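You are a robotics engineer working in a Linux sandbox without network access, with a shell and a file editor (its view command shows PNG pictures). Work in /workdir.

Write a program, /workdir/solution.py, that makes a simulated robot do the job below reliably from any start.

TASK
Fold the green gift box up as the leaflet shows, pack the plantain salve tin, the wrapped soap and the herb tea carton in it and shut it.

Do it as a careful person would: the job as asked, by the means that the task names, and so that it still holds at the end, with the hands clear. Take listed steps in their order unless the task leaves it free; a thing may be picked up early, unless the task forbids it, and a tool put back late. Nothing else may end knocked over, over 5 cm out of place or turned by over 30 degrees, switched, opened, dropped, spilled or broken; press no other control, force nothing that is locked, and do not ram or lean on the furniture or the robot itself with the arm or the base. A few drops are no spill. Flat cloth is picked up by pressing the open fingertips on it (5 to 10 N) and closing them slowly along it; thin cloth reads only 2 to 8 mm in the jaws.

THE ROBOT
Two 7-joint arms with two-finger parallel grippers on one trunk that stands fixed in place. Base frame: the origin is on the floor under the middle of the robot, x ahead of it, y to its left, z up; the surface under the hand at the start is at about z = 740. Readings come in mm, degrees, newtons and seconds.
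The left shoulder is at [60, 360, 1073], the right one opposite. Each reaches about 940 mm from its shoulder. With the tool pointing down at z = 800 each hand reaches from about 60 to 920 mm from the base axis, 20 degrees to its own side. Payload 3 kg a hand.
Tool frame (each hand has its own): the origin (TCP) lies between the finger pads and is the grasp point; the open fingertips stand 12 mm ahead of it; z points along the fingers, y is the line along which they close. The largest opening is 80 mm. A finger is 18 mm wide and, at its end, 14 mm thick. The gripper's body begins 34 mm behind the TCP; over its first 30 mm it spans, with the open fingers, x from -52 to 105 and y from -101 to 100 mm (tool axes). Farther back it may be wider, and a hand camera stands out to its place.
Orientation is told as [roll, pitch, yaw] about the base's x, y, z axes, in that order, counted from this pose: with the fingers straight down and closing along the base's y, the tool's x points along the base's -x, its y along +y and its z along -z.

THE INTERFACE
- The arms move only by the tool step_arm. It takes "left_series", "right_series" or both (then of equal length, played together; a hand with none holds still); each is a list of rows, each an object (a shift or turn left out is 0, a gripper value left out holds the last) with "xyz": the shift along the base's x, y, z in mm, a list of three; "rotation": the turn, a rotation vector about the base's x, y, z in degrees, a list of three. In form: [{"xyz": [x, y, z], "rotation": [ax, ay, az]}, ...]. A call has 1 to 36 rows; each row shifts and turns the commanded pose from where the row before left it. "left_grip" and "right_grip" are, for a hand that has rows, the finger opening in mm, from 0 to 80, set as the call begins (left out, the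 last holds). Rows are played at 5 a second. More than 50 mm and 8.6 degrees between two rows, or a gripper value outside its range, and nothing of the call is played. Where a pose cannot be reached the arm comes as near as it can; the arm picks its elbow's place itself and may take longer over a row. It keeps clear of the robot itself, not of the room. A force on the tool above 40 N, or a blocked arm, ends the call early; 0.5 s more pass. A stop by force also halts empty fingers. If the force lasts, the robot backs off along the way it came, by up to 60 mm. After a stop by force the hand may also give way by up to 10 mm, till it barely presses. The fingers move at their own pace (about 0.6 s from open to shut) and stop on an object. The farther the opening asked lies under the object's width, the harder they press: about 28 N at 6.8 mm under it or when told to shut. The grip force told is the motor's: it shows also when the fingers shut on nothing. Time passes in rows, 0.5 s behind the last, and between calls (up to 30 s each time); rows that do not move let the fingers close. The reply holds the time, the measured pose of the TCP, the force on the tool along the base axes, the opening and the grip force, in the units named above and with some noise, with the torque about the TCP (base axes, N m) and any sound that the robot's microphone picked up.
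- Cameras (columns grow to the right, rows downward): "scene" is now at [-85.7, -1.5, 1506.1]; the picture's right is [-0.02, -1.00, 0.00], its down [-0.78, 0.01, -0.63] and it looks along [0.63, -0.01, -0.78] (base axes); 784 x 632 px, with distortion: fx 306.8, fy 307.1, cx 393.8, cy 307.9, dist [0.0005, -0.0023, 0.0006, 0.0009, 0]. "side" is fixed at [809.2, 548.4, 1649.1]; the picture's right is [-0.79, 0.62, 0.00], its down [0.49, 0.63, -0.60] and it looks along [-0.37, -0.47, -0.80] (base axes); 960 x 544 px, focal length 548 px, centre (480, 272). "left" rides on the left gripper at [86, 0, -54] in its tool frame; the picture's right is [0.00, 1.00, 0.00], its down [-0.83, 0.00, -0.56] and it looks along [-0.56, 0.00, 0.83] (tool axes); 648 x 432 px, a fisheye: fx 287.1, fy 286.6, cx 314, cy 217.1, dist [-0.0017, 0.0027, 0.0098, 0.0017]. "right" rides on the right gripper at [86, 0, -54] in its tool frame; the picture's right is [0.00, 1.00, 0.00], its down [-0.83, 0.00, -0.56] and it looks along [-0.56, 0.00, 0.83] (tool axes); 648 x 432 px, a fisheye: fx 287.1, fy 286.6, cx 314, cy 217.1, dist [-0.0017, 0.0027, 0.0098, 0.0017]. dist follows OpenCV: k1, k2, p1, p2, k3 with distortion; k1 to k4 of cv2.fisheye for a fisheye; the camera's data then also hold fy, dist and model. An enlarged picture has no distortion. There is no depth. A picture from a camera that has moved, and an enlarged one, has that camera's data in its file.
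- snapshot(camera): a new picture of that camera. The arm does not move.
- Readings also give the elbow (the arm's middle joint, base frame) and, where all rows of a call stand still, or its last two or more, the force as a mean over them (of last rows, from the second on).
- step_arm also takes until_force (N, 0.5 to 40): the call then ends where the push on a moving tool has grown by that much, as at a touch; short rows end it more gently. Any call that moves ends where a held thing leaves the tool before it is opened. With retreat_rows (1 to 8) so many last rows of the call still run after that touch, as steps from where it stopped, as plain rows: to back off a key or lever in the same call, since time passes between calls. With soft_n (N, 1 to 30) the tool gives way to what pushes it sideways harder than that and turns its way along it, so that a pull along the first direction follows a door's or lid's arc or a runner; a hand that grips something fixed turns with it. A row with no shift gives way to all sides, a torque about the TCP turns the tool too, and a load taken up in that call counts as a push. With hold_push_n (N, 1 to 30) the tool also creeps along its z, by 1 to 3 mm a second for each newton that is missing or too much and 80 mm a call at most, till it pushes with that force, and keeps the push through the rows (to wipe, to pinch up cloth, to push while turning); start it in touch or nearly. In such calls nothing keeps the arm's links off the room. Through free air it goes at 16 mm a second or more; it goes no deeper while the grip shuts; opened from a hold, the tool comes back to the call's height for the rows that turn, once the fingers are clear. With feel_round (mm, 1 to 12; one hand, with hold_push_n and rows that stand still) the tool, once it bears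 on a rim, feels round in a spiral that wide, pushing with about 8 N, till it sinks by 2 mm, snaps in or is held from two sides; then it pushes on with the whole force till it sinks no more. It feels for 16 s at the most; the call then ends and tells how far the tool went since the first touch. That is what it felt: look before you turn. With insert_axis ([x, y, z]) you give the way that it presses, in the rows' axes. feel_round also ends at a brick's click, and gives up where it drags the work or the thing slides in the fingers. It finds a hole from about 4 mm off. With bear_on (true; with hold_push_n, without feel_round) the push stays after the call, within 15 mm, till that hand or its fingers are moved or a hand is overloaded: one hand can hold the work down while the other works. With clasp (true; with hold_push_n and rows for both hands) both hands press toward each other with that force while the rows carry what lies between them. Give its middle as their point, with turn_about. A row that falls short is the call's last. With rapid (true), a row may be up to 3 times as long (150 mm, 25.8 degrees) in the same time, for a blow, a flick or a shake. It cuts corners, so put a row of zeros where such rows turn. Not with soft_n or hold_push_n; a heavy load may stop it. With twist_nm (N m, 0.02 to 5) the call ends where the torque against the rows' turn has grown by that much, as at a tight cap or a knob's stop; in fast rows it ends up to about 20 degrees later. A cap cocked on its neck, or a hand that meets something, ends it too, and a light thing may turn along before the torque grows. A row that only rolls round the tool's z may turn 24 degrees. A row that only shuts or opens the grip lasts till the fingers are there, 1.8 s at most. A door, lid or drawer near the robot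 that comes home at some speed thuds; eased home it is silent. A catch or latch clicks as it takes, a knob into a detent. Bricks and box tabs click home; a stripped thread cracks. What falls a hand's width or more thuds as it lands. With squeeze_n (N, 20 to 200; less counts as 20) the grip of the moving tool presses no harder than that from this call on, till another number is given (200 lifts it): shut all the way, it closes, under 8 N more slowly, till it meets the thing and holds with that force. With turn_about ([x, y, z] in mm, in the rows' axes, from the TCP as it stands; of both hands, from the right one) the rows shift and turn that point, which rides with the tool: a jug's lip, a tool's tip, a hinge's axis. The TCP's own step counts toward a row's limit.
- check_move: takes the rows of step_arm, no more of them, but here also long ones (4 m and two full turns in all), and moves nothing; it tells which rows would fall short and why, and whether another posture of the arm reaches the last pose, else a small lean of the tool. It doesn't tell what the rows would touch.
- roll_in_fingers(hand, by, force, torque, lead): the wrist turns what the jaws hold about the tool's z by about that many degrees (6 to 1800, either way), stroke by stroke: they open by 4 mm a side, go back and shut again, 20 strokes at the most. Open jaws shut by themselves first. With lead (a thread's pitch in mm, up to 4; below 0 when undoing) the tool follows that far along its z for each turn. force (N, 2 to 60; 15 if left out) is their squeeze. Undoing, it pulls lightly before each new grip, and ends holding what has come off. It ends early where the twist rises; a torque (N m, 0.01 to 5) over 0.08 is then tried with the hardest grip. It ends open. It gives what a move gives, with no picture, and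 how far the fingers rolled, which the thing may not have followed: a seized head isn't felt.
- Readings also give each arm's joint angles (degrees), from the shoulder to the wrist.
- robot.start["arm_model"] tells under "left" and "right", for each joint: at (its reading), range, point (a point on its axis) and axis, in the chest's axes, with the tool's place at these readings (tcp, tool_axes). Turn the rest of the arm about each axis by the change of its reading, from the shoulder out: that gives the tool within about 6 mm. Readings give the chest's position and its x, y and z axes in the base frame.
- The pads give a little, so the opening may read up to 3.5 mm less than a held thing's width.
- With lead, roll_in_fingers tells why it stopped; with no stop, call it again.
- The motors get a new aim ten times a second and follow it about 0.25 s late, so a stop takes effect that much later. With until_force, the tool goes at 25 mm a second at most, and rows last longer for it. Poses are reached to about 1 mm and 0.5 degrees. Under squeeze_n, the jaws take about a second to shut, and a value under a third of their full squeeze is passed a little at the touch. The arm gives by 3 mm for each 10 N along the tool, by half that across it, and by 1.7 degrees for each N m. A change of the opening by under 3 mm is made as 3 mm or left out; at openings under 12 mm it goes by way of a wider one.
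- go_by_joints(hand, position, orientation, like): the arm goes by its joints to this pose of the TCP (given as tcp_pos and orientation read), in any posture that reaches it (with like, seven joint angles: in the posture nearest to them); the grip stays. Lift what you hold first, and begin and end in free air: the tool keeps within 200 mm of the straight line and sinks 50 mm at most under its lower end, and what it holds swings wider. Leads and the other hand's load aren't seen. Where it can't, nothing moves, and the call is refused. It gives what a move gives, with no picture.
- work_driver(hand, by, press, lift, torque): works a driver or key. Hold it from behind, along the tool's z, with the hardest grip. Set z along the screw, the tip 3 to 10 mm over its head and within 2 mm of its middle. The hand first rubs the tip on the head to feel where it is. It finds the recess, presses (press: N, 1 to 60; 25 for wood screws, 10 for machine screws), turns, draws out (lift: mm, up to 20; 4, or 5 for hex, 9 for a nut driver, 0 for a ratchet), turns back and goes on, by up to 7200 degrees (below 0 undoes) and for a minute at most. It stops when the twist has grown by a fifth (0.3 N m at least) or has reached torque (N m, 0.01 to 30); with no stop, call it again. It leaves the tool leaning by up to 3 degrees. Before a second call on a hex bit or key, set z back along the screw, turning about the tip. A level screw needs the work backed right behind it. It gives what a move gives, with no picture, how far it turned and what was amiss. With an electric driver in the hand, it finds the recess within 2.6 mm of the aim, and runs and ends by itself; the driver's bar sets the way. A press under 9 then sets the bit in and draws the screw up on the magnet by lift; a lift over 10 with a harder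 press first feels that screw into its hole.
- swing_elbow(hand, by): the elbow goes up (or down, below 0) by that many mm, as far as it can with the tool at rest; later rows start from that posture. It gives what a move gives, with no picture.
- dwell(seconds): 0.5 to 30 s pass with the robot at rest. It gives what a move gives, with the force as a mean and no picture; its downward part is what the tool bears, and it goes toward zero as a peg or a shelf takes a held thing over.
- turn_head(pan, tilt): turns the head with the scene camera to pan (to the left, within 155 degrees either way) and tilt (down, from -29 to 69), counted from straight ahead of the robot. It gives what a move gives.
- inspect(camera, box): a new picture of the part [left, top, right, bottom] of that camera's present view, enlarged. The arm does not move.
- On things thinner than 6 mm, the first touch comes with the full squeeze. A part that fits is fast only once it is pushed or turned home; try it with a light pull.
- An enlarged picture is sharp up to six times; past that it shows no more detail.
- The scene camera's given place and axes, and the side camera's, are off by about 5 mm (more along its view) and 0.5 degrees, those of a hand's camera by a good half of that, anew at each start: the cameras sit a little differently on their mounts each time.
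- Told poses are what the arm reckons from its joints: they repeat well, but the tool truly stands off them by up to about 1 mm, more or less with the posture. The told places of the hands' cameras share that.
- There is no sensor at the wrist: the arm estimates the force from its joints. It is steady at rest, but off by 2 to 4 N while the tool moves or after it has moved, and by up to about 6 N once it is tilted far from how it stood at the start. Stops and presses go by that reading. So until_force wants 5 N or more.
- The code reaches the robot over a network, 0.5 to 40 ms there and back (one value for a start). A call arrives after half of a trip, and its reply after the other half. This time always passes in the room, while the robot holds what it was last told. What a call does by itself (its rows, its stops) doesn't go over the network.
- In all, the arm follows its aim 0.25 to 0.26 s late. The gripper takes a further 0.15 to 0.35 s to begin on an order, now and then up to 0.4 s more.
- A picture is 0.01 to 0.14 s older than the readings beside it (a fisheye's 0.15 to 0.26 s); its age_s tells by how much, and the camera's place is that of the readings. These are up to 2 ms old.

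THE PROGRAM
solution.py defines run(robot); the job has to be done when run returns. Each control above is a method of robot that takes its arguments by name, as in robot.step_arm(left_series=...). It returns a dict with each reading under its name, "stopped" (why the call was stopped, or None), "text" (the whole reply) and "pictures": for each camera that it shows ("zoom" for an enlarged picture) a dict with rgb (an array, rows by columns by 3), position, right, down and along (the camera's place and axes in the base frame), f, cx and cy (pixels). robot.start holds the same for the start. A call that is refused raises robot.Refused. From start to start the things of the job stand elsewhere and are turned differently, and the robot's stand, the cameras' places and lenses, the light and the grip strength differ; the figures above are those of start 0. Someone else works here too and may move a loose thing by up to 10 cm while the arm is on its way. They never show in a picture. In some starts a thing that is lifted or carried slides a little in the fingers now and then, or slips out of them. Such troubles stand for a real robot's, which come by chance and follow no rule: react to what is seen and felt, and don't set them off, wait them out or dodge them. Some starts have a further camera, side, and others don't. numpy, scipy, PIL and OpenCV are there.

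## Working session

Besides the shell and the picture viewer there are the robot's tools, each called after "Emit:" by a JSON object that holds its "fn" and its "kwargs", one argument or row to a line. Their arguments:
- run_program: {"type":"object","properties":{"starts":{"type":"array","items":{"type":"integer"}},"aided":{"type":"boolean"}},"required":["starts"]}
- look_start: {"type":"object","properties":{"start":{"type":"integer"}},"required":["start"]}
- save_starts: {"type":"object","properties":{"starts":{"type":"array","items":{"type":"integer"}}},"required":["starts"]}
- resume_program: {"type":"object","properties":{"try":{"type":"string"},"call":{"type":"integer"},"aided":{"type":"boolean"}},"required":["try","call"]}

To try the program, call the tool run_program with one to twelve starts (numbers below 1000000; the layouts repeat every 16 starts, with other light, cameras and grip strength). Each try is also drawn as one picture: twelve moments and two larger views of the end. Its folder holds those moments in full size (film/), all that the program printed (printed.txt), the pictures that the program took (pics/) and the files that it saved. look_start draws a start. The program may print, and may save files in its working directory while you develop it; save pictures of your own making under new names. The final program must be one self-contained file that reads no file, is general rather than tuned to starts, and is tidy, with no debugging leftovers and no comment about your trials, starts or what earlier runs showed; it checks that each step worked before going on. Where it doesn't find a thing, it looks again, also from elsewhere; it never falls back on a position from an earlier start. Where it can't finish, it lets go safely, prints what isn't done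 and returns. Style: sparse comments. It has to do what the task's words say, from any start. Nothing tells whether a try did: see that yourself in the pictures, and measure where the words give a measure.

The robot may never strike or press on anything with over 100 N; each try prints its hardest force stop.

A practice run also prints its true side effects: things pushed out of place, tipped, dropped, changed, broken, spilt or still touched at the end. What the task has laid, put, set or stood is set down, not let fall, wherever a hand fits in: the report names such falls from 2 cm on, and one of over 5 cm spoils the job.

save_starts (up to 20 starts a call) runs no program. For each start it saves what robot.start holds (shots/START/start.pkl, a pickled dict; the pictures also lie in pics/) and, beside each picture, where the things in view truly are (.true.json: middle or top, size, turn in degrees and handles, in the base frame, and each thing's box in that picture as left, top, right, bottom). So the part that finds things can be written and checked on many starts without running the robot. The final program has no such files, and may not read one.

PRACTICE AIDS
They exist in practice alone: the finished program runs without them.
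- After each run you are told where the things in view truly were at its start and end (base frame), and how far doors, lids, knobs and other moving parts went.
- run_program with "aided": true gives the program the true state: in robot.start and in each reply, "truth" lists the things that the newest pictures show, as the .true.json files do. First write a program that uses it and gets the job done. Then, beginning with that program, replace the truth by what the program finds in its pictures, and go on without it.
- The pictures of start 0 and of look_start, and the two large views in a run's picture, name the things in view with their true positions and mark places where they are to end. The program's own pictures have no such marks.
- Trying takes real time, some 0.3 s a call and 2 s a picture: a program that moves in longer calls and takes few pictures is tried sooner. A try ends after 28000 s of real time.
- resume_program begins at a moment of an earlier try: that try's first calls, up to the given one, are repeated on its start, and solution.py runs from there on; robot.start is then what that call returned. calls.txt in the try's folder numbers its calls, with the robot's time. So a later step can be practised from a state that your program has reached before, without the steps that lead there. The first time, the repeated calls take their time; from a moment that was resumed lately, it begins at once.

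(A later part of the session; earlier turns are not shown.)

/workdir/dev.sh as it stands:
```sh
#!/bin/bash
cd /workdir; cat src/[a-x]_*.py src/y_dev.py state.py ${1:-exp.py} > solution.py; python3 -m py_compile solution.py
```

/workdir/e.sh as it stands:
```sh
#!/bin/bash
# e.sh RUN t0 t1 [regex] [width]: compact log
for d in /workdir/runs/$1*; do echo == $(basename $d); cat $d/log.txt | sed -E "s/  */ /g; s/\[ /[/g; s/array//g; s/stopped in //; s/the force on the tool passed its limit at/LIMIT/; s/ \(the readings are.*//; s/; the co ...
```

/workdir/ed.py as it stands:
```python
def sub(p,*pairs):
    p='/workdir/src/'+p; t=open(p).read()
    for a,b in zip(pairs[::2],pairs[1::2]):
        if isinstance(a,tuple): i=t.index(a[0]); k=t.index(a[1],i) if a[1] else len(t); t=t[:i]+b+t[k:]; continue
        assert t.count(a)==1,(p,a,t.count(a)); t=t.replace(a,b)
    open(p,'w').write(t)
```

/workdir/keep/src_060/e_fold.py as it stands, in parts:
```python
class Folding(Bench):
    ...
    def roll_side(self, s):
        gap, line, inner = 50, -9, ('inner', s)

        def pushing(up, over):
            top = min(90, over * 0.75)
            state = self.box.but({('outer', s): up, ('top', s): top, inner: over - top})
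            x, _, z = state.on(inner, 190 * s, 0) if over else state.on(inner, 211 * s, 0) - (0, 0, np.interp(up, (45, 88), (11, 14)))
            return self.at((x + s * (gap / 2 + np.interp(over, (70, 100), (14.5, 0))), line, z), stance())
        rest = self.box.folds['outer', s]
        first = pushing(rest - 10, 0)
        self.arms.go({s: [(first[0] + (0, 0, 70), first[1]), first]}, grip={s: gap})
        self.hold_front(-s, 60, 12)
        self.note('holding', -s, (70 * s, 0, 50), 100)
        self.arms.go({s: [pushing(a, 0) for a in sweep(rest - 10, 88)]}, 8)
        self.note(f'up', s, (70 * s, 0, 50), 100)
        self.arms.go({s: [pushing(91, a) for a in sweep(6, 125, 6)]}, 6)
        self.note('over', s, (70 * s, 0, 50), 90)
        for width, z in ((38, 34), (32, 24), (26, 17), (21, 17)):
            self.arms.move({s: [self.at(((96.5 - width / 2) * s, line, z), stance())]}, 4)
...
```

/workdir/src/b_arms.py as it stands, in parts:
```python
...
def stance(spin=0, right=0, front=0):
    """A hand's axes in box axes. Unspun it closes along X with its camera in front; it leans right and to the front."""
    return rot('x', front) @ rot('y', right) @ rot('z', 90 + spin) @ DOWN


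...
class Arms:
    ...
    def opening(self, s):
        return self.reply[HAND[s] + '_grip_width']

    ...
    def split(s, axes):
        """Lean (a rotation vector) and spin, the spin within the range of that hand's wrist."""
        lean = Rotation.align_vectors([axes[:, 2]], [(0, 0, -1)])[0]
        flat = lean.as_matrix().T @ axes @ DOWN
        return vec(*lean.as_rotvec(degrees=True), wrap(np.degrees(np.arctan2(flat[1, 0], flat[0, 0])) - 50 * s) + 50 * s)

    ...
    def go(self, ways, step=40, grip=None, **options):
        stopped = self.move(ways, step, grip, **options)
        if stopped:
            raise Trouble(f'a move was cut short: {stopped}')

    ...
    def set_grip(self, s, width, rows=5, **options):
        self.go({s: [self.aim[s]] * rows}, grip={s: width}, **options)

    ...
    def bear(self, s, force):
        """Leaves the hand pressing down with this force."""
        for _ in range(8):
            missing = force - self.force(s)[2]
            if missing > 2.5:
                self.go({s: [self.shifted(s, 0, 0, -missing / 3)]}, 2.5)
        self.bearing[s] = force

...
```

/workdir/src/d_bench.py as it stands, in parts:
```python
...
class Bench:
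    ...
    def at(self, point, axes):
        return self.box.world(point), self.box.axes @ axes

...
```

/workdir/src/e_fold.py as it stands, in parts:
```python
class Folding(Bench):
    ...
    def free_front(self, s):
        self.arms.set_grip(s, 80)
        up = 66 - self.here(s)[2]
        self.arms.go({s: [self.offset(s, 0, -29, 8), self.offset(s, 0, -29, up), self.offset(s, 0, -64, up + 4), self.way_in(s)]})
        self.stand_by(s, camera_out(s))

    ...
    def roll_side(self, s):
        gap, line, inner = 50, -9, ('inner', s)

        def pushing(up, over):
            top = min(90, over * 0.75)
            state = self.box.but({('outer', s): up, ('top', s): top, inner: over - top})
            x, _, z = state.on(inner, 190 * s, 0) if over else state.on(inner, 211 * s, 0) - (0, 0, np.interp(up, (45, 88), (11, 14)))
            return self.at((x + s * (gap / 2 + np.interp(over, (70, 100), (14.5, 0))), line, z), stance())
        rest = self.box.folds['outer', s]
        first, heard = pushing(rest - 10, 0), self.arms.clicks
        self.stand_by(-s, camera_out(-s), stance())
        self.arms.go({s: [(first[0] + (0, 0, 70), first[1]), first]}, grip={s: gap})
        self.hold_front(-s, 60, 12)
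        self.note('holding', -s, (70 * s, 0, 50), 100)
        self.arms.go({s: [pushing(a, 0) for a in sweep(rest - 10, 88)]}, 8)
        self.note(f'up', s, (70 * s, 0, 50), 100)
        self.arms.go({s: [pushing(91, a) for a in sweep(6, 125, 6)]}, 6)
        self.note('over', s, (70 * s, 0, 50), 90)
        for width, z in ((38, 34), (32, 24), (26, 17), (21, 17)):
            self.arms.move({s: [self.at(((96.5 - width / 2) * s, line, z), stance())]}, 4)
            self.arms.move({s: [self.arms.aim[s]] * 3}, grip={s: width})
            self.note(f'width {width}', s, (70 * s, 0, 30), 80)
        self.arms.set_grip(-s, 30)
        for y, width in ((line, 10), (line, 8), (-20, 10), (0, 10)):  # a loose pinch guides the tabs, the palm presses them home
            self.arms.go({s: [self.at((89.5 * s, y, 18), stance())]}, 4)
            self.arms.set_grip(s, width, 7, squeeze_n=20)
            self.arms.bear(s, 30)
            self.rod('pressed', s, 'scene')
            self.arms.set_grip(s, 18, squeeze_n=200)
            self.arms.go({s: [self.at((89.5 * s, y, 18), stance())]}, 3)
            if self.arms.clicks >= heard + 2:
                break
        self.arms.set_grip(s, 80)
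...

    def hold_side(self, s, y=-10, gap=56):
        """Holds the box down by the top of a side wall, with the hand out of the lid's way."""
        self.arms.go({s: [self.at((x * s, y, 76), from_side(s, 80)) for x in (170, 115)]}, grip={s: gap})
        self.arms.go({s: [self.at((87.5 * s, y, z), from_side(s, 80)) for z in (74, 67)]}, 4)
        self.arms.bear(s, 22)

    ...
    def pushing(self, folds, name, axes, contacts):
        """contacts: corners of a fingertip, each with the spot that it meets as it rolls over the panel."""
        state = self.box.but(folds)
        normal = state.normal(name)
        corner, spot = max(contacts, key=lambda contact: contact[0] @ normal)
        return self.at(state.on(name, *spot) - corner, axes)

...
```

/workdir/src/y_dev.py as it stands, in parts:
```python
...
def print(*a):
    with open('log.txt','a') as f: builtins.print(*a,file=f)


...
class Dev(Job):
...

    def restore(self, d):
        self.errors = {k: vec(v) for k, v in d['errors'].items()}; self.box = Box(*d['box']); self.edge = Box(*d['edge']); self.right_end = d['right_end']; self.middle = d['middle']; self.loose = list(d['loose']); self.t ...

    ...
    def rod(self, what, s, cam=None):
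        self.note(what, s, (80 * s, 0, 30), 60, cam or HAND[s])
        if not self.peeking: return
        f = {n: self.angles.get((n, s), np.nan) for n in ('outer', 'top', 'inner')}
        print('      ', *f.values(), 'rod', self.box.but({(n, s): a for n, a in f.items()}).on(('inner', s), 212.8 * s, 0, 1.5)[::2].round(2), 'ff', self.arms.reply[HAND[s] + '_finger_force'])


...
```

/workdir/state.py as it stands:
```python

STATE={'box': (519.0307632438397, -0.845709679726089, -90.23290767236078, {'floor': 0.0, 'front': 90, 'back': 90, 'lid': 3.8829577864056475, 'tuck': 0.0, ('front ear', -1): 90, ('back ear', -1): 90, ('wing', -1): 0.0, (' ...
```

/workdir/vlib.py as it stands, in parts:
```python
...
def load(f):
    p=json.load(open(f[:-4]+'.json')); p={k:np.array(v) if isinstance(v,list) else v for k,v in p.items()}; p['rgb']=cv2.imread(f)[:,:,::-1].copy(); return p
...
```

```bash
cd /workdir && for s in 0 1 2 4 5; do ./e.sh 067_start$s 380 700 "width|pressed|rod|heard|over:" 170; done
```

```text
== 067_start0
[437] over: r p[82.5 -8.5 42.2] e[-0.3 0.5 2. ] F[-3.3 0.4 1.3] g50.7 topR=87 innerR=36 outerR=90 box[-0. -0.7 2. ] yaw-0.0 tilt0
[439] width 38: r p[77.4 -8.7 34.9] e[-0.1 0.3 0.9] F[0.9 0.9 0.5] g38.2 innerR=42 topR=91 back=84 box[-0. -0.7 2. ] yaw-0.0 tilt0
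[442] width 32: r p[80.3 -8.7 25.3] e[-0.2 0.3 1.3] F[-2.3 -0.4 -0.7] g32.8 innerR=54 outerR=88 topR=94 box[1. -0.7 2. ] yaw-0.0 tilt0
[444] width 26: r p[83.3 -8.9 18. ] e[-0.2 0.1 1. ] F[-3. 0.8 0.2] g25.7 innerR=65 topR=95 beR=90 back=85 box[1. -0.7 2. ] yaw-0.0 tilt0
[447] width 21: r p[85.5 -9.2 18. ] e[-0.5 -0.2 1. ] F[-4.5 1.4 -0.2] g22.6 innerR=69 topR=93 box[2. -0.7 2. ] yaw-0.0 tilt0
[454.7] ! ['roll_side:907', 'bear:290'] heard: click, click
[456] pressed: r p[88.7 -7.9 14. ] e[-0.8 1.1 11.3] F[4.8 -4.7 28.1] g11.3 innerR=90 outerR=90 topR=90 front=88 back=88 box[-0. -0.7 2. ] yaw-0.0 tilt0
 90.2 90.1 89.8 rod [86.2 2.8] ff 4.6
[604] over: l p[-82. -9.1 42.1] e[0.8 -0.1 1.9] F[1.2 1.6 3.3] g49.9 topL=100 innerL=20 outerL=90 beL=90 box[-1.8 1.5 2. ] yaw0.2 tilt0
[607] width 38: l p[-77.3 -8.6 35. ] e[0.2 0.4 1. ] F[-1.7 0.9 0.9] g38.2 innerL=30 box[-1.8 0.5 2. ] yaw0.2 tilt0
[610] width 32: l p[-80.8 -8.9 25.2] e[-0.3 0.1 1.2] F[0.9 -0.4 2.1] g32.4 innerL=46 box[-1.8 0.5 1. ] yaw0.2 tilt0
[612] width 26: l p[-83.5 -8.9 18.7] e[-0. 0.1 1.7] F[-1.8 -0. 2.1] g26.5 innerL=57 box[-1.8 0.5 2. ] yaw0.2 tilt0
[614] width 21: l p[-85.8 -8.9 18.3] e[0.2 0.1 1.3] F[-0.2 0.7 0.4] g23.8 innerL=63 outerL=89 topL=97 box[-2.8 0.5 1. ] yaw0.2 tilt0
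[625] pressed: l p[-89.5 -7.5 15.6] e[0. 1.5 10.5] F[-6.8 -2.2 31.1] g13.7 innerL=102 topL=72 box[-1.8 1.5 1. ] yaw0.2 tilt0
 89.5 72.0 102.0 rod [-80.8 5.3] ff 16.0
[633.8] ! ['roll_side:907', 'bear:290'] heard: click, click
[636] pressed: l p[-88.6 -8.8 13.7] e[0.9 0.2 12.1] F[-4.9 -7.2 29.9] g9.8 innerL=90 topL=91 box[1.2 0.5 2. ] yaw0.2 tilt0
 89.5 90.7 89.7 rod [-86.7 2.8] ff 5.4
== 067_start1
[478] over: r p[83.2 -9.2 41.7] e[0.4 -0.2 1.5] F[-0.5 -0.2 0.5] g49.6 topR=68 innerR=58 outerR=90 beR=90 box[-0.1 -0.4 1. ] yaw0.4 tilt0
[480] width 38: r p[77.8 -9.1 35. ] e[0.3 -0.1 1. ] F[-0.5 -1.1 -0.2] g37.7 innerR=64 topR=70 box[-0.1 -0.4 1. ] yaw0.4 tilt0
[483] width 32: r p[81. -9.3 24.7] e[0.5 -0.3 0.7] F[-0. 0.1 -1.2] g31.8 innerR=73 outerR=88 topR=76 box[-0.1 -0.4 2. ] yaw0.4 tilt0
[485] width 26: r p[84.2 -9.1 17.4] e[0.7 -0.1 0.4] F[-0.8 -0.2 -0.8] g26.3 innerR=79 topR=81 box[-0.1 -0.4 2. ] yaw0.4 tilt0
[488] width 21: r p[86.1 -8.7 17.9] e[0.1 0.3 0.9] F[-0.4 0.4 -0.7] g21.5 innerR=84 box[0.9 -0.3 2. ] yaw0.4 tilt0
[496.5] ! ['roll_side:907', 'bear:290'] heard: click, click
[496] pressed: r p[88.6 -8.2 13.9] e[-0.9 0.8 11.3] F[5.1 -5.2 28.4] g11.1 innerR=96 outerR=90 topR=84 front=88 back=83 box[-1.1 -0.5 1. ] yaw0.4 tilt0
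 89.7 83.9 96.1 rod [86.3 3.6] ff 4.9
[591] over: l p[-82.7 -8.9 41.9] e[0.1 0.1 1.7] F[-0.1 0.1 1.7] g49.6 topL=100 innerL=23 outerL=90 beL=90 box[0.3 1.8 1. ] yaw-0.5 tilt0
[594] width 38: l p[-77.3 -9. 35.1] e[0.2 0. 1.1] F[2.3 -0.1 0.8] g38.1 innerL=31 box[-0.7 1.7 1. ] yaw0.5 tilt0
[596] width 32: l p[-80.4 -9.3 24.8] e[0.1 -0.3 0.8] F[2.9 0.8 1.5] g32.2 innerL=48 box[-1.6 0.6 1. ] yaw0.5 tilt0
[599] width 26: l p[-83.2 -8.9 17.6] e[0.3 0.1 0.6] F[4.1 0.4 2.2] g26.3 innerL=61 topL=98 box[-1.6 0.6 2. ] yaw0.5 tilt0
[602] width 21: l p[-85.7 -9.4 17.6] e[0.3 -0.4 0.6] F[2.9 1.8 1.4] g22.6 innerL=70 outerL=89 topL=92 box[-2.5 -0.5 1. ] yaw0.5 tilt0
[609.1] ! ['roll_side:906', 'set_grip:280'] heard: click, click
[612] pressed: l p[-88.9 -8.4 13.8] e[0.6 0.6 10.9] F[-4.7 -6.3 29.6] g11.1 innerL=90 outerL=90 topL=90 box[-0.6 0.7 2. ] yaw0.5 tilt0
 90.3 90.1 89.9 rod [-86.3 2.8] ff 3.7
== 067_start11
[468] over: r p[82.5 -8.5 41.7] e[-0.3 0.5 1.5] F[-1.6 -1.2 3.7] g50.6 topR=66 innerR=60 outerR=90 beR=90 box[0.1 -0.4 2. ] yaw-0.5 tilt0
[470] width 38: r p[77.6 -9. 35.5] e[0.1 0. 1.5] F[-1.3 -0.4 2. ] g37.7 innerR=66 topR=68 outerR=89 box[0.1 -0.4 2. ] yaw-0.5 tilt0
[473] width 32: r p[80.4 -9. 25.4] e[-0.1 -0. 1.4] F[-1.6 1. 1.3] g32.2 innerR=70 topR=79 box[0.1 -0.4 2. ] yaw-0.5 tilt0
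[475] width 26: r p[83.5 -9.2 17.8] e[0. -0.2 0.8] F[-2.6 -0.1 2. ] g26.4 innerR=81 box[0.1 -0.4 1. ] yaw-0.5 tilt0
[477] width 21: r p[85.8 -8.3 17.9] e[-0.2 0.7 0.9] F[-2.3 0. 1.1] g21.6 innerR=87 box[0.1 -0.4 2. ] yaw-0.5 tilt0
[486] pressed: r p[89.3 -8.1 15.8] e[-0.2 0.9 12.3] F[6.9 -8.5 33.7] g13.4 innerR=103 topR=71 front=85 box[1.1 -0.4 1. ] yaw-0.5 tilt0
 89.7 71.3 103.2 rod [81.3 5.3] ff 10.8
[496.6] ! ['roll_side:907', 'bear:290'] heard: click, click
[497] pressed: r p[89.2 -7.8 14.8] e[-0.3 1.2 12.1] F[5.2 -5.2 29.7] g10.3 outerR=90 innerR=99 topR=80 front=86 box[-0.9 -0.5 1. ] yaw-0.5 tilt0
 90.0 79.9 99.3 rod [85.6 4. ] ff 5.8
[591] over: l p[-82.3 -8.2 41.7] e[0.5 0.8 1.5] F[2.1 1.3 2.4] g50.6 topL=99 innerL=20 outerL=90 beL=90 box[-0.7 1.2 2. ] yaw-0.0 tilt0
[593] width 38: l p[-77.3 -7.8 35.2] e[0.2 1.2 1.2] F[1.4 -0.6 2.1] g38.4 innerL=30 box[-0.7 1.2 1. ] yaw-0.0 tilt0
[596] width 32: l p[-80. -8.4 24.7] e[0.5 0.6 0.7] F[1. 0.2 1.7] g32.6 innerL=46 box[-0.7 1.2 2. ] yaw-0.0 tilt0
[598] width 26: l p[-83.4 -8.2 17.7] e[0.1 0.8 0.7] F[-0.1 0.3 1.8] g26.9 innerL=58 box[-1.7 1.1 1. ] yaw-0.0 tilt0
[600] width 21: l p[-85.3 -8.3 17.7] e[0.7 0.7 0.7] F[2.2 1. 0.9] g23.8 innerL=64 outerL=89 topL=97 box[-1.7 1.1 1. ] yaw-0.0 tilt0
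[608] pressed: l p[-88.9 -7. 17.2] e[0.6 2. 10.9] F[-5. -6.2 27.6] g17.8 innerL=92 outerL=90 topL=77 box[-2.8 2. 1. ] yaw-0.0 tilt0
 90.4 76.6 91.7 rod [-75.2 5.4] ff 16.3
[616] pressed: l p[-89.4 -6.8 15.4] e[0.1 2.2 11.6] F[-7.2 -6.2 32.3] g16.3 innerL=96 topL=75 box[-2.8 2. 1. ] yaw-0.0 tilt0
 89.5 75.1 95.9 rod [-77.8 5.4] ff 15.7
[626] pressed: l p[-89.3 -18.1 15.6] e[0.2 1.9 11.6] F[-4.5 -5.9 30.3] g11.3 innerL=107 topL=70 box[0.2 2.2 1. ] yaw-0.0 tilt0
 89.7 70.5 107.0 rod [-84.3 5.2] ff 3.7
[637] pressed: l p[-89.3 2. 15.8] e[0.2 2. 12. ] F[-6.7 -7.3 29.4] g11.0 innerL=109 box[-0. 5.2 1. ] yaw-0.0 tilt0
 90.1 69.9 108.6 rod [-85.3 5.2] ff 1.0
== 067_start2
[471] over: r p[82.5 -9.1 41.9] e[-0.3 -0.1 1.7] F[-0.2 0. 4.5] g50.1 topR=73 innerR=52 outerR=90 beR=94 box[0.1 -0.6 2. ] yaw0.5 tilt0
[473] width 38: r p[77.8 -9.4 35.5] e[0.3 -0.4 1.5] F[1.2 -0.2 2.1] g38.5 innerR=60 outerR=88 beR=90 back=79 box[0.1 -0.6 2. ] yaw0.5 tilt0
[476] width 32: r p[80.4 -9. 25.8] e[-0.1 -0. 1.8] F[-1.1 -0.4 0. ] g33.1 innerR=77 topR=71 box[0.1 -0.6 1. ] yaw0.5 tilt0
[479] width 26: r p[83.2 -8.7 18.3] e[-0.3 0.3 1.3] F[-4.1 -0.1 1.3] g26.2 innerR=89 box[0.1 -0.6 2. ] yaw0.5 tilt0
[482] width 21: r p[85.9 -9.2 18.7] e[-0.1 -0.2 1.7] F[-4.1 1. -1.3] g21.4 innerR=96 topR=68 box[1.1 -0.6 2. ] yaw0.5 tilt0
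[490] pressed: r p[89.1 -8. 15.9] e[-0.4 1. 12.7] F[6.1 -5.5 27.8] g10.9 outerR=90 innerR=109 front=85 back=81 box[0.1 0.4 1. ] yaw0.5 tilt0
 90.4 68.6 109.1 rod [84.5 5.3] ff 5.5
[501] pressed: r p[89.3 -8.5 15.5] e[-0.2 0.5 13.2] F[7.8 -8.3 29.8] g9.3 topR=71 box[-0.9 0.4 1. ] yaw0.5 tilt0
 90.1 70.6 109.4 rod [86.7 5.1] ff 16.7
[513] pressed: r p[88.9 -19.1 14.9] e[-0.6 0.9 12.9] F[2.2 -6.8 28.4] g10.5 innerR=100 topR=80 back=82 box[-0.2 -9.6 2. ] yaw-0.5 tilt0
 90.0 79.5 99.6 rod [85.5 4.1] ff 5.7
[515.8] ! ['roll_side:909', 'set_grip:280'] heard: click, click
[609] over: l p[-82. -8.4 41.2] e[0.8 0.6 1. ] F[0.9 -1.3 3.7] g49.9 topL=99 innerL=21 outerL=90 beL=90 box[-0.7 1.9 1. ] yaw0.4 tilt0
[612] width 38: l p[-77.3 -8. 35.2] e[0.2 1. 1.2] F[2. 1.3 0.8] g37.9 innerL=30 box[-0.7 1.9 2. ] yaw0.4 tilt0
[615] width 32: l p[-80.2 -8.5 25.4] e[0.3 0.5 1.4] F[1.8 0.7 2.5] g31.9 innerL=46 box[-1.7 0.9 2. ] yaw0.4 tilt0
[617] width 26: l p[-83.1 -8.6 17.6] e[0.4 0.4 0.6] F[0. -1.4 2.2] g26.2 innerL=58 box[-1.7 0.9 2. ] yaw0.4 tilt0
[619] width 21: l p[-85.6 -8.4 17.7] e[0.4 0.6 0.7] F[2.6 -0.4 2. ] g23.1 innerL=68 outerL=89 topL=94 box[-1.7 0.9 2. ] yaw0.4 tilt0
[628] pressed: l p[-88.9 -8.3 17.3] e[0.6 0.7 10.3] F[-5.1 -2.8 28.6] g9.3 outerL=90 innerL=105 topL=75 box[1.3 0.9 1. ] yaw0.4 tilt0
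 90.2 75.1 105.2 rod [-86.8 4.5] ff 42.8
[631.2] ! ['roll_side:910'] heard: click, click
== 067_start4
[524] over: r p[83.2 -9.7 41.6] e[0.4 -0.7 1.4] F[-1.2 -0.3 1.3] g49.6 topR=78 innerR=47 outerR=90 beR=90 box[1.6 0.4 1. ] yaw0.0 tilt0
[527] width 38: r p[78.3 -10.4 35.1] e[0.8 -1.4 1.1] F[0.4 0.1 0.2] g38.0 topR=86 outerR=88 back=83 box[1.6 0.4 2. ] yaw0.0 tilt0
[529] width 32: r p[81.2 -9.8 25.4] e[0.7 -0.8 1.4] F[-0.9 0.5 1.1] g32.2 innerR=58 topR=90 box[1.6 0.4 1. ] yaw0.0 tilt0
[532] width 26: r p[84. -9.9 18.3] e[0.5 -0.9 1.3] F[-1. 0.2 0.9] g26.1 innerR=69 box[1.6 0.4 2. ] yaw0.0 tilt0
[534] width 21: r p[87.2 -10. 18. ] e[1.2 -1. 1. ] F[1.2 1.5 0.1] g20.0 innerR=83 topR=83 box[2.6 0.5 1. ] yaw0.0 tilt0
[547] pressed: r p[88.5 -7.8 15.9] e[-1. 1.2 11.1] F[4. -6.1 29.7] g10.4 outerR=90 innerR=108 topR=70 front=85 box[-0.7 2.1 1. ] yaw0.0 tilt0
 90.0 70.1 108.5 rod [85.3 5.2] ff 2.3
[550.7] ! ['roll_side:910'] heard: click, click
[641] over: l p[-81.6 -9. 41.2] e[1.2 0. 1. ] F[1.1 0.8 1.3] g49.9 topL=99 innerL=21 outerL=90 beL=90 box[-0.1 0.6 1. ] yaw0.3 tilt0
[644] width 38: l p[-76.8 -9.1 35.2] e[0.7 -0.1 1.2] F[1.3 0.2 1.9] g38.0 innerL=30 box[-0.1 0.6 1. ] yaw0.3 tilt0
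[646] width 32: l p[-79.7 -9.9 25.1] e[0.8 -0.9 1.1] F[0.5 0.1 0.2] g32.2 innerL=47 box[-0.1 0.6 2. ] yaw0.3 tilt0
[649] width 26: l p[-82.5 -9.5 17.6] e[1. -0.5 0.6] F[0.6 0.8 1.3] g26.1 innerL=59 box[-1.1 0.4 2. ] yaw0.3 tilt0
[652] width 21: l p[-86. -9.1 17.8] e[0. -0.1 0.8] F[-0.9 1.4 3.5] g21.2 innerL=78 outerL=89 topL=87 box[-1.1 0.4 1. ] yaw0.3 tilt0
[662] pressed: l p[-88.9 -8.3 17.5] e[0.6 0.7 13.1] F[-5. -7. 31.6] g9.3 outerL=90 innerL=107 topL=74 box[0.8 1.7 2. ] yaw0.3 tilt0
 90.2 73.6 106.7 rod [-86.9 4.7] ff 43.5
[666.2] ! ['roll_side:910'] heard: click, click
== 067_start5
[476] over: r p[82.3 -9.2 42.3] e[-0.5 -0.2 2.1] F[1.7 1.6 4.7] g50.4 topR=85 innerR=38 outerR=90 beR=90 box[0.7 0.7 2. ] yaw0.4 tilt0
[479] width 38: r p[78. -9.2 35.2] e[0.5 -0.2 1.2] F[1.4 -0.3 0.3] g36.3 innerR=41 topR=92 back=84 box[0.7 0.7 2. ] yaw0.4 tilt0
[482] width 32: r p[80.7 -8.9 25.5] e[0.2 0.1 1.5] F[-1.2 -0.7 -0.3] g32.4 innerR=52 outerR=88 topR=95 box[1.7 0.6 2. ] yaw0.4 tilt0
[485] width 26: r p[83.5 -9.5 18. ] e[0. -0.5 1. ] F[-0.7 0.7 0.7] g26.4 innerR=62 topR=96 back=86 box[1.7 0.6 1. ] yaw0.4 tilt0
[487] width 21: r p[86.6 -9.2 17.9] e[0.6 -0.2 0.9] F[-2.8 -0.3 -0.4] g21.6 innerR=75 topR=89 box[2.7 0.6 1. ] yaw-0.6 tilt0
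[496.3] ! ['roll_side:907', 'bear:290'] heard: click, click
[498] pressed: r p[89.1 -8.5 13.6] e[-0.4 0.5 11.5] F[5.1 -7. 30.6] g10.5 innerR=90 outerR=90 topR=90 front=88 back=88 box[-0.3 0.8 2. ] yaw-0.6 tilt0
 89.7 90.2 90.2 rod [86.7 2.8] ff 5.5
[594] over: l p[-81.9 -9.5 41. ] e[0.9 -0.5 0.8] F[3.2 -0.6 3.3] g50.7 topL=100 innerL=20 outerL=90 beL=90 box[-1.7 0.7 1. ] yaw-0.7 tilt0
[597] width 38: l p[-78. -9.2 35.1] e[-0.5 -0.2 1.1] F[-2.2 -0.9 4.2] g36.6 innerL=31 box[-1.7 0.7 2. ] yaw-0.7 tilt0
[600] width 32: l p[-81.4 -9.2 24.9] e[-0.9 -0.2 0.9] F[-2.1 -0.5 4. ] g30.6 innerL=48 box[-1.7 0.7 2. ] yaw0.3 tilt0
[603] width 26: l p[-83.7 -9.3 18.1] e[-0.2 -0.3 1.1] F[0.5 -0.6 3.6] g26.4 innerL=58 box[-1.7 0.7 1. ] yaw0.3 tilt0
[605] width 21: l p[-86.2 -9.6 17.8] e[-0.2 -0.6 0.8] F[0.3 0.8 1.6] g22.5 innerL=70 topL=92 box[-2.7 -0.2 1. ] yaw0.3 tilt0
[615] pressed: l p[-88.9 -8.4 17.7] e[0.6 0.6 11.9] F[-6. -7.7 32.2] g9.3 innerL=105 topL=75 front=90 box[1.3 0.5 2. ] yaw0.3 tilt0
 90.0 75.3 104.9 rod [-86.7 4.5] ff 44.2
[618.7] ! ['roll_side:910'] heard: click, click
```

```bash
cd /workdir && cat st.py ed.py t3.py; python3 st.py 067_start11 600.5; grep -n "" runs/067_start11/calls.txt | awk -F'[ :]+' '{print}' | sed -n '395,425p' | cut -c1-150
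```

```text
"""st.py RUN_startN t  -> prints call number and writes state.py for the look at time t"""
import sys,glob,pickle,numpy as np
np.set_printoptions(legacy='1.25')
d=min((pickle.load(open(f,'rb')) for f in sorted(glob.glob(f'/workdir/runs/{sys.argv[1]}/look*.pkl'))[::-1]),key=lambda d:abs(d['t']-float(sys.argv[2])))
S={k:d[k] for k in('box','edge','right_end','middle','loose')}; S['errors']={k:list(v) for k,v in d['errors'].items()}
open('/workdir/state.py','w').write(f'\nSTATE={S!r}\n')
print([l for l in open(f'/workdir/runs/{sys.argv[1]}/calls.txt') if l[0].isdigit() and abs(float(l.split()[1])-d['t'])<.15])
def sub(p,*pairs):
    p='/workdir/src/'+p; t=open(p).read()
    for a,b in zip(pairs[::2],pairs[1::2]):
        if isinstance(a,tuple): i=t.index(a[0]); k=t.index(a[1],i) if a[1] else len(t); t=t[:i]+b+t[k:]; continue
        assert t.count(a)==1,(p,a,t.count(a)); t=t.replace(a,b)
    open(p,'w').write(t)
import sys,glob,time,os
from vlib import *
from multiprocessing import Pool
exec(open('src/y_dev.py').read().split('FULL=')[0].split('np.set_print')[1].split('\n',1)[1])
def one(f):
    d=pickle.load(open(f,'rb')); z=sorted(glob.glob(os.path.dirname(f)+'/pics/*zoom.png'))[d['n']]
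    v=View(load(z),d['errors']['scene']); prior=Box(*d['prior']); t=time.process_time()
    try: b=fit_box(v,[prior.but(g) for g in (*d['guesses'],{})],d['loose'])
    except Trouble as e: return f+str(e)
    true={NAMES[n[15:]]:x['now'] for n,x in d['truth'].items() if 'now' in x}; old=Box(*d['box']); g=d['truth'].get('green gift box')
    return f"{f[5:-4]} {time.process_time()-t:.1f}s sh{Edges(b,v,2.5).share:.2f} "+(str(vec(b.x-g['centre'][0],b.y-g['centre'][1],wrap(b.yaw-g['yaw']))) if g else '')+' '.join(f"{short(n)}={b.folds[n]:.0f}({old.folds[n]:.0f})/{true.get(n,np.nan):.0f}" for n in d['loose'] if abs(b.folds[n]-true.get(n,old.folds[n]))>3.5 or abs(b.folds[n]-old.folds[n])>3.5)
if __name__=='__main__':
    fs=sorted(sum((glob.glob(f'runs/{a}*/look*.pkl') for a in sys.argv[1:]),[]))
    for r in Pool(6).map(one,fs):
        if '=' in r: print(r)
['324 566.0 s go_by_joints\n', '325 566.0 s inspect\n']
395:395 659.6 s step_arm
396:396 661.3 s step_arm
397:397 661.3 s inspect
398:398 662.4 s step_arm
399:399 663.7 s step_arm
400:400 666.2 s step_arm
401:401 667.1 s step_arm
402:402 672.0 s step_arm
403:403 673.3 s step_arm
404:404 675.2 s step_arm
405:405 676.2 s step_arm
406:406 677.3 s step_arm
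407:407 678.2 s step_arm
408:408 680.1 s step_arm
409:409 681.8 s step_arm
410:410 684.3 s step_arm
411:411 686.0 s step_arm
412:412 688.0 s go_by_joints
413:413 688.7 s go_by_joints
414:414 688.7 s inspect
415:415 688.9 s inspect
416:416 689.1 s inspect
417:417 692.4 s step_arm
418:418 696.3 s step_arm
419:419 696.8 s step_arm
420:420 699.0 s step_arm
421:421 701.0 s step_arm
422:422 703.5 s step_arm
423:423 705.0 s go_by_joints
424:424 705.7 s go_by_joints
425:425 705.7 s inspect
```

```bash
cd /workdir && cat > sts.py <<'EOF'
"""sts.py RUN_startN:t ... -> resume calls (last call at or before t) and state.py with the last look before each"""
import sys,glob,pickle,numpy as np
np.set_printoptions(legacy='1.25')
out={}
for a in sys.argv[1:]:
    r,t=a.split(':'); t=float(t)
    d=max((d for d in (pickle.load(open(f,'rb')) for f in sorted(glob.glob(f'/workdir/runs/{r}/look*.pkl'))) if d['t']<=t),key=lambda d:d['n'])
    S={k:d[k] for k in('box','edge','right_end','middle','loose')}; S['errors']={k:list(v) for k,v in d['errors'].items()}
    l=[l.split() for l in open(f'/workdir/runs/{r}/calls.txt') if l[0].isdigit() and float(l.split()[1])<=t][-1]
    out[float(l[1])]=S; print(r,l)
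open('/workdir/state.py','w').write(f'\nSTATES={out!r}\n')
EOF
python3 - <<'EOF'
from ed import sub
sub('y_dev.py','''    def restore(self, d):
''','''    def restore(self):
        d = STATES[min(STATES, key=lambda t: abs(t - self.robot.start['time_s']))]
''')
sub('e_fold.py',("        self.arms.set_grip(-s, 30)\n        for y, width in","        self.arms.set_grip(s, 80)\n        self.arms.go({s: [self.at(p, stance()) for p in ((92"),
'''        self.arms.set_grip(-s, 30)
        self.latch(s)
''',
"        first, heard = pushing(rest - 10, 0), self.arms.clicks\n","        first = pushing(rest - 10, 0)\n",
"    def hold_side(self",'''    def latch(self, s):
        """A pinch brings the inner wall's tabs over their slots, and the palm presses them home."""
        heard = self.arms.clicks
        for y, width, force in ((-9, 14, 30), (-9, 12, 35), (-16, 14, 35), (-2, 14, 35), (-9, 18, 35), (-9, 12, 35)):
            above = self.at((89.5 * s, y, 20), stance())
            self.arms.go({s: [above]}, 4)
            self.arms.set_grip(s, 0, 7)
            self.rod('pinched', s, 'scene')
            self.arms.set_grip(s, width)
            self.rod('eased', s, 'scene')
            self.arms.bear(s, force)
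            self.rod('pressed', s, 'scene')
            self.arms.go({s: [above]}, 3)
            self.arms.set_grip(s, 20)
            if self.arms.clicks >= heard + 2:
                return

    def hold_side(self''')
EOF
cat > exp.py <<'EOF'

def main(j,A):
    j.restore(); j.peeking=True
    s=-1 if A.opening(-1)>10 and A.opening(-1)<28 else 1
    A.set_grip(-s,30)
    j.latch(s)
    j.rod('end',s,'scene')
EOF
python3 sts.py 067_start11:600.5 067_start2:482.5 067_start0:614.6 067_start4:534.6; ./dev.sh
```

```text
067_start11 ['351', '600.5', 's', 'inspect']
067_start2 ['285', '481.9', 's', 'inspect']
067_start0 ['336', '614.6', 's', 'inspect']
067_start4 ['312', '534.1', 's', 'inspect']
```

Emit:
{"fn": "resume_program", "kwargs": {
  "try": "067_start11",
  "call": 350,
  "aided": true
}}

```text
start 11: the program ran to its end; ended at 616 s after 16 calls; force stops 1, the hardest at 40 N; side effects: none; picture: runs/068_start11/film.png
truly, at the start (base frame, mm): green gift box middle [458.0, -167.0, 741.0], turned 46.0 degrees; plantain salve tin middle [545.0, 318.0, 749.0], turned 81.0 degrees; green gift box inside top [455.0, -164.0, 743.0], turned 46.0 degrees; wrapped soap middle [504.0, 183.0, 749.0], turned -126.0 degrees; herb tea carton middle [500.0, -400.0, 749.0], turned 24.0 degrees; green gift box left front ear middle [436.0, -303.0, 741.0], turned to -0.0 degrees (shut 90.0, open 0.0); green gift box front wall middle [515.0, -223.0, 741.0], turned to -0.0 degrees (shut 90.0, open 0.0); green gift box right inner wall middle [587.0, -34.0, 741.0], turned to 0.0 degrees (shut 90.0, open 0.0); green gift box left outer wall middle [372.0, -254.0, 741.0], turned to -0.0 degrees (shut 90.0, open 0.0); green gift box right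 wall top middle [565.0, -57.0, 741.0], turned to 0.0 degrees (shut 90.0, open 0.0); green gift box right back ear middle [480.0, -30.0, 741.0], turned to 0.0 degrees (shut 90.0, open 0.0); green gift box left wall top middle [350.0, -277.0, 741.0], turned to 0.0 degrees (shut 90.0, open 0.0); green gift box right lid wing middle [414.0, 19.0, 741.0], turned to 0.0 degrees (shut 90.0, open 0.0); green gift box right front ear middle [593.0, -142.0, 741.0], turned to -0.0 degrees (shut 90.0, open 0.0); green gift box left inner wall middle [328.0, -299.0, 741.0], turned to 0.0 degrees (shut 90.0, open 0.0); green gift box right outer wall middle [543.0, -80.0, 741.0], turned to -0.0 degrees (shut 90.0, open 0.0)
truly, at the end (base frame, mm): green gift box middle [433.0, -3.0, 741.0], turned -94.0 degrees; plantain salve tin middle [545.0, 318.0, 749.0], turned 81.0 degrees; green gift box inside top [437.0, -3.0, 743.0], turned -94.0 degrees; wrapped soap middle [654.0, 306.0, 749.0], turned 177.0 degrees; herb tea carton middle [481.0, -425.0, 749.0], turned -2.0 degrees; green gift box left inner wall middle [439.0, 84.0, 771.0], turned to 90.1 degrees (shut 90.0, open 0.0); green gift box left outer wall middle [440.0, 90.0, 770.0], turned to 89.5 degrees (shut 90.0, open 0.0); green gift box left front ear middle [410.0, 89.0, 769.0], turned to 89.5 degrees (shut 90.0, open 0.0); green gift box left wall top middle [440.0, 87.0, 799.0], turned to 89.8 degrees (shut 90.0, open 0.0); green gift box left back ear middle [470.0, 85.0, 769.0], turned to 89.4 degrees (shut 90.0, open 0.0); green gift box right front ear middle [397.0, -91.0, 769.0], turned to 89.4 degrees (shut 90.0, open 0.0); green gift box right inner wall middle [427.0, -89.0, 771.0], turned to 91.4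 degrees (shut 90.0, open 0.0); green gift box right wall top middle [427.0, -93.0, 799.0], turned to 87.9 degrees (shut 90.0, open 0.0); green gift box right outer wall middle [426.0, -96.0, 770.0], turned to 89.5 degrees (shut 90.0, open 0.0); green gift box front wall middle [381.0, 1.0, 770.0], turned to 90.2 degrees (shut 90.0, open 0.0); green gift box right back ear middle [457.0, -95.0, 769.0], turned to 89.4 degrees (shut 90.0, open 0.0)
truly, parts that move: green gift box left front ear turns from 90 (shut) to 0 (open) degrees: -0 at the start, -11.9 to 134.3 on the way, 89.5 at the end; green gift box front wall turns from 90 (shut) to 0 (open) degrees: -0 at the start, -0 to 140.4 on the way, 90.2 at the end; green gift box right inner wall turns from 90 (shut) to 0 (open) degrees: 0 at the start, 0 to 110.5 on the way, 91.4 at the end; green gift box left outer wall turns from 90 (shut) to 0 (open) degrees: -0 at the start, -0.4 to 90.4 on the way, 89.5 at the end; green gift box right wall top turns from 90 (shut) to 0 (open) degrees: 0 at the start, 0 to 87.9 on the way, 87.9 at the end; green gift box right back ear turns from 90 (shut) to 0 (open) degrees: 0 at the start, -32.2 to 132.6 on the way, 89.4 at the end; green gift box left wall top turns from 90 (shut) to 0 (open) degrees: 0 at the start, -0.1 to 99.4 on the way, 89.8 at the end; green gift box right lid wing turns from 90 (shut) to 0 (open) degrees: 0 at the start, 0 to 9.4 on the way, 1.4 at the end
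```

Emit:
{"fn": "resume_program", "kwargs": {
  "try": "067_start2",
  "call": 284,
  "aided": true
}}

```text
start 2: the program ran to its end; ended at 562 s after 71 calls; force stops 4, the hardest at 40 N; side effects: none; picture: runs/069_start2/film.png
truly, at the start (base frame, mm): green gift box middle [501.0, 62.0, 741.0], turned -70.0 degrees; plantain salve tin middle [428.0, 348.0, 749.0], turned 88.0 degrees; green gift box inside top [505.0, 63.0, 743.0], turned -70.0 degrees; wrapped soap middle [782.0, 353.0, 749.0], turned -129.0 degrees; herb tea carton middle [710.0, -170.0, 749.0], turned 58.0 degrees; green gift box right inner wall middle [564.0, -112.0, 741.0], turned to 0.0 degrees (shut 90.0, open 0.0); green gift box right wall top middle [553.0, -82.0, 741.0], turned to 0.0 degrees (shut 90.0, open 0.0); green gift box right back ear middle [614.0, -17.0, 741.0], turned to 0.0 degrees (shut 90.0, open 0.0); green gift box right outer wall middle [543.0, -53.0, 741.0], turned to -0.0 degrees (shut 90.0, open 0.0); green gift box right lid wing middle [687.0, 21.0, 741.0], turned to 0.0 degrees (shut 90.0, open 0.0); green gift box right front ear middle [465.0, -71.0, 741.0], turned to -0.0 degrees (shut 90.0, open 0.0); gift box leaflet middle [889.0, 34.0, 873.0], turned -92.0 degrees; green gift box back wall middle [577.0, 90.0, 741.0], turned to -0.0 degrees (shut 90.0, open 0.0); green gift box left lid wing middle [617.0, 214.0, 741.0], turned to 0.0 degrees (shut 90.0, open 0.0); green gift box lid middle [652.0, 117.0, 741.0], turned to -0.0 degrees (shut 90.0, open 0.0); green gift box left back ear middle [537.0, 195.0, 741.0], turned to 0.0 degrees (shut 90.0, open 0.0)
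truly, at the end (base frame, mm): green gift box middle [437.0, 52.0, 741.0], turned -88.0 degrees; plantain salve tin middle [467.0, 380.0, 749.0], turned 88.0 degrees; green gift box inside top [441.0, 53.0, 743.0], turned -88.0 degrees; wrapped soap middle [665.0, 388.0, 749.0], turned -175.0 degrees; herb tea carton middle [532.0, -269.0, 749.0], turned 3.0 degrees; green gift box right inner wall middle [440.0, -33.0, 773.0], turned to 106.2 degrees (shut 90.0, open 0.0); green gift box right outer wall middle [440.0, -41.0, 770.0], turned to 89.6 degrees (shut 90.0, open 0.0); green gift box right front ear middle [407.0, -39.0, 771.0], turned to 89.4 degrees (shut 90.0, open 0.0); green gift box right wall top middle [440.0, -38.0, 800.0], turned to 69.8 degrees (shut 90.0, open 0.0); green gift box left front ear middle [401.0, 147.0, 771.0], turned to 76.8 degrees (shut 90.0, open 0.0); green gift box right back ear middle [473.0, -37.0, 772.0], turned to 89.4 degrees (shut 90.0, open 0.0); green gift box front wall middle [381.0, 51.0, 770.0], turned to 83.4 degrees (shut 90.0, open 0.0); green gift box left outer wall middle [434.0, 174.0, 742.0], turned to 0.8 degrees (shut 90.0, open 0.0); green gift box left back ear middle [469.0, 148.0, 771.0], turned to 78.0 degrees (shut 90.0, open 0.0); green gift box right lid wing middle [503.0, -48.0, 849.0], turned to 1.3 degrees (shut 90.0, open 0.0); green gift box back wall middle [494.0, 54.0, 770.0], turned to 82.0 degrees (shut 90.0, open 0.0)
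truly, parts that move: green gift box right inner wall turns from 90 (shut) to 0 (open) degrees: 0 at the start, 0 to 114.1 on the way, 106.2 at the end; green gift box right wall top turns from 90 (shut) to 0 (open) degrees: 0 at the start, 0 to 80.6 on the way, 69.8 at the end; green gift box right back ear turns from 90 (shut) to 0 (open) degrees: 0 at the start, -18.1 to 134.8 on the way, 89.4 at the end; green gift box right outer wall turns from 90 (shut) to 0 (open) degrees: -0 at the start, -0 to 90.4 on the way, 89.6 at the end; green gift box right lid wing turns from 90 (shut) to 0 (open) degrees: 0 at the start, 0 to 9.7 on the way, 1.3 at the end; green gift box right front ear turns from 90 (shut) to 0 (open) degrees: -0 at the start, -10 to 130.8 on the way, 89.4 at the end; green gift box back wall turns from 90 (shut) to 0 (open) degrees: -0 at the start, -0 to 144.2 on the way, 82 at the end; green gift box left lid wing turns from 90 (shut) to 0 (open) degrees: 0 at the start, 0 to 0.1 on the way, 0.1 at the end
```

```bash
cd /workdir; ./e.sh 068; ./e.sh 069
```

```text
== 068_start11
[607] pinched: l p[-90.4 -8.8 20.3] e[-0.9 0.2 0.3] F[-1.4 -0.7 0.9] g9.4 outerL=90 innerL=106 feL=90 topL=74 beL=90 feR=89 innerR=91 topR=88 outerR=90 front=90 beR=89 box[0.3 0.3 3. ] yaw-0
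 89.8 74.0 106.2 rod [-86.8 4.7] ff 21.2
[609] eased: l p[-90.4 -8.8 20.3] e[-0.9 0.2 0.3] F[-1.2 -0.8 1.2] g14.4 innerL=100 topL=79 box[-0.7 0.2 1. ] yaw-0.0 tilt0
 89.6 79.1 100.0 rod [-85.6 4.2] ff 0.1
[610.8] ! ['latch:919', 'bear:290'] heard: click, click
[613] pressed: l p[-88.8 -7.9 13.7] e[0.7 1.1 10.7] F[-2.7 -8.4 29.6] g14.4 innerL=91 topL=90 box[-0.7 0.2 1. ] yaw-0.0 tilt0
 90.4 89.9 90.6 rod [-86.8 2.8] ff 0.2
[616] end: l p[-90.1 -8.3 19.7] e[-0.6 0.7 -0.3] F[-0.5 0.4 0. ] g20.4 box[-0.7 0.2 1. ] yaw-0.0 tilt0
 89.5 89.8 90.1 rod [-86.2 2.9] ff 0.1
== 069_start2
[488] pinched: r p[90.1 -8.8 18.7] e[0.6 0.2 -1.3] F[-2.3 0.1 -1. ] g9.0 outerR=90 innerR=114 feR=90 topR=66 feL=77 beR=90 front=85 beL=78 wingR=1 back=81 box[0.1 0.4 2. ] yaw0.5 tilt0
 90.1 65.8 114.1 rod [86.8 5.6] ff 42.8
[490] eased: r p[90.1 -8.8 18.6] e[0.6 0.2 -1.4] F[-2.3 0.2 -1.3] g14.2 innerR=110 topR=63 box[2.1 0.3 2. ] yaw-0.5 tilt0
 89.6 63.4 109.7 rod [80.4 6.4] ff 1.8
[494] pressed: r p[88.6 -7.3 15.6] e[-0.9 1.7 11.7] F[3.2 -6. 29.1] g15.0 innerR=100 topR=73 box[1.1 0.4 1. ] yaw0.5 tilt0
 89.3 72.7 100.5 rod [80.1 5.4] ff 4.7
[502] pinched: r p[89.7 -8.7 19.5] e[0.2 0.3 -0.5] F[-2.4 0.4 0. ] g9.2 innerR=113 topR=66 box[0.1 -0.6 2. ] yaw0.5 tilt0
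 90.1 66.5 113.4 rod [86.8 5.5] ff 39.2
[503] eased: r p[89.7 -8.7 19.5] e[0.2 0.3 -0.5] F[-2.3 0.8 -0.3] g12.3 innerR=110 topR=65 box[1.1 -0.6 2. ] yaw0.5 tilt0
 89.8 65.2 110.5 rod [82.8 5.9] ff 1.3
[506] pressed: r p[89.2 -8.3 15.9] e[-0.3 0.7 11.8] F[3.8 -8.4 33.3] g13.0 innerR=105 topR=70 box[1.1 0.4 1. ] yaw0.5 tilt0
 89.9 70.2 105.4 rod [82.4 5.3] ff 4.3
[513] pinched: r p[89.7 -15.8 18.3] e[0.2 0.2 -1.7] F[-1.5 -1.3 0.4] g9.0 innerR=114 topR=66 box[-0.1 -7.6 2. ] yaw0.5 tilt0
 90.1 66.2 113.7 rod [86.8 5.6] ff 40.1
[515] eased: r p[89.7 -15.8 18.3] e[0.2 0.2 -1.7] F[-1.4 -1.1 0.3] g14.2 innerR=109 topR=64 box[1.9 -6.7 1. ] yaw0.5 tilt0
 89.6 64.0 109.1 rod [80.3 6.3] ff 1.4
[517.1] ! ['latch:919', 'bear:290'] row 5 (right hand): LIMIT 40 N (the reading
[520] pressed: r p[88.6 -14.6 15.7] e[-0.9 1.4 13.5] F[6.3 -10.2 34.3] g14.8 innerR=102 topR=72 box[0.9 -6.6 1. ] yaw0.5 tilt0
 90.0 71.5 102.2 rod [80.5 5.3] ff 2.6
[528] pinched: r p[89.5 -1.8 19.6] e[0. 0.2 -0.4] F[-1.8 -1.1 -2.2] g9.0 innerR=114 topR=66 box[-0.8 6.4 2. ] yaw0.5 tilt1
 90.1 66.2 113.7 rod [86.8 5.6] ff 42.1
[530] eased: r p[89.4 -1.8 19.5] e[-0.1 0.2 -0.5] F[-1.9 -0.9 -2.2] g14.2 innerR=109 topR=64 front=84 box[1.2 6.4 2. ] yaw0.5 tilt0
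 89.6 63.7 109.4 rod [80.4 6.3] ff 1.1
[533] pressed: r p[88.8 -0.6 15.5] e[-0.7 1.4 15.1] F[3.8 -10.5 34.7] g15.0 innerR=100 topR=73 box[1.3 7.4 1. ] yaw0.5 tilt0
 89.3 73.1 100.0 rod [80. 5.4] ff 4.9
[541] pinched: r p[89.3 -8.3 19.9] e[-0.2 0.7 -0.1] F[-0.5 0.1 -0.8] g9.0 innerR=114 topR=66 box[-0.9 -0.6 2. ] yaw0.5 tilt0
 90.1 66.3 113.7 rod [86.9 5.6] ff 40.5
[543] eased: r p[89.3 -8.3 19.9] e[-0.2 0.7 -0.1] F[-1. 0. -1.3] g18.3 innerR=106 topR=62 box[3.1 -0.7 1. ] yaw0.5 tilt0
 89.3 61.8 106.0 rod [75.4 7.5] ff 0.7
[546] pressed: r p[89. -7.5 14.8] e[-0.5 1.5 14.4] F[4. -10.1 33.2] g19.5 innerR=88 topR=81 box[3.1 0.3 1. ] yaw0.5 tilt0
 88.9 80.6 87.5 rod [75. 5.5] ff 6.8
[552] pinched: r p[89.6 -9.4 20. ] e[0.1 -0.4 0. ] F[-1.2 0.4 -0.5] g9.2 innerR=110 topR=70 box[-1. -1.6 5. ] yaw0.5 tilt1
 89.9 70.0 110.1 rod [86.8 5.2] ff 43.1
[554] eased: r p[89.6 -9.4 20. ] e[0.1 -0.4 0. ] F[-1.4 0.4 -0.5] g12.3 innerR=108 topR=68 box[1. -1.6 3. ] yaw-0.5 tilt1
 89.7 68.0 107.8 rod [82.7 5.6] ff 0.8
[555.5] ! ['latch:919', 'bear:290'] row 5 (right hand): LIMIT 40 N (the reading
[559] pressed: r p[88. -7.6 15.8] e[-1.5 1.4 13.8] F[3.6 -7.8 35. ] g12.9 innerR=106 topR=71 box[-0.9 0.4 1. ] yaw-0.5 tilt0
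 89.9 70.6 105.6 rod [83. 5.2] ff 3.7
[562] end: r p[89.2 -9.2 19.5] e[-0.3 -0.2 -0.5] F[-2.9 -0.5 -0.3] g20.2 box[1. -1.6 1. ] yaw0.5 tilt0
 89.6 69.8 106.2 rod [82.9 5.4] ff 0.1
```

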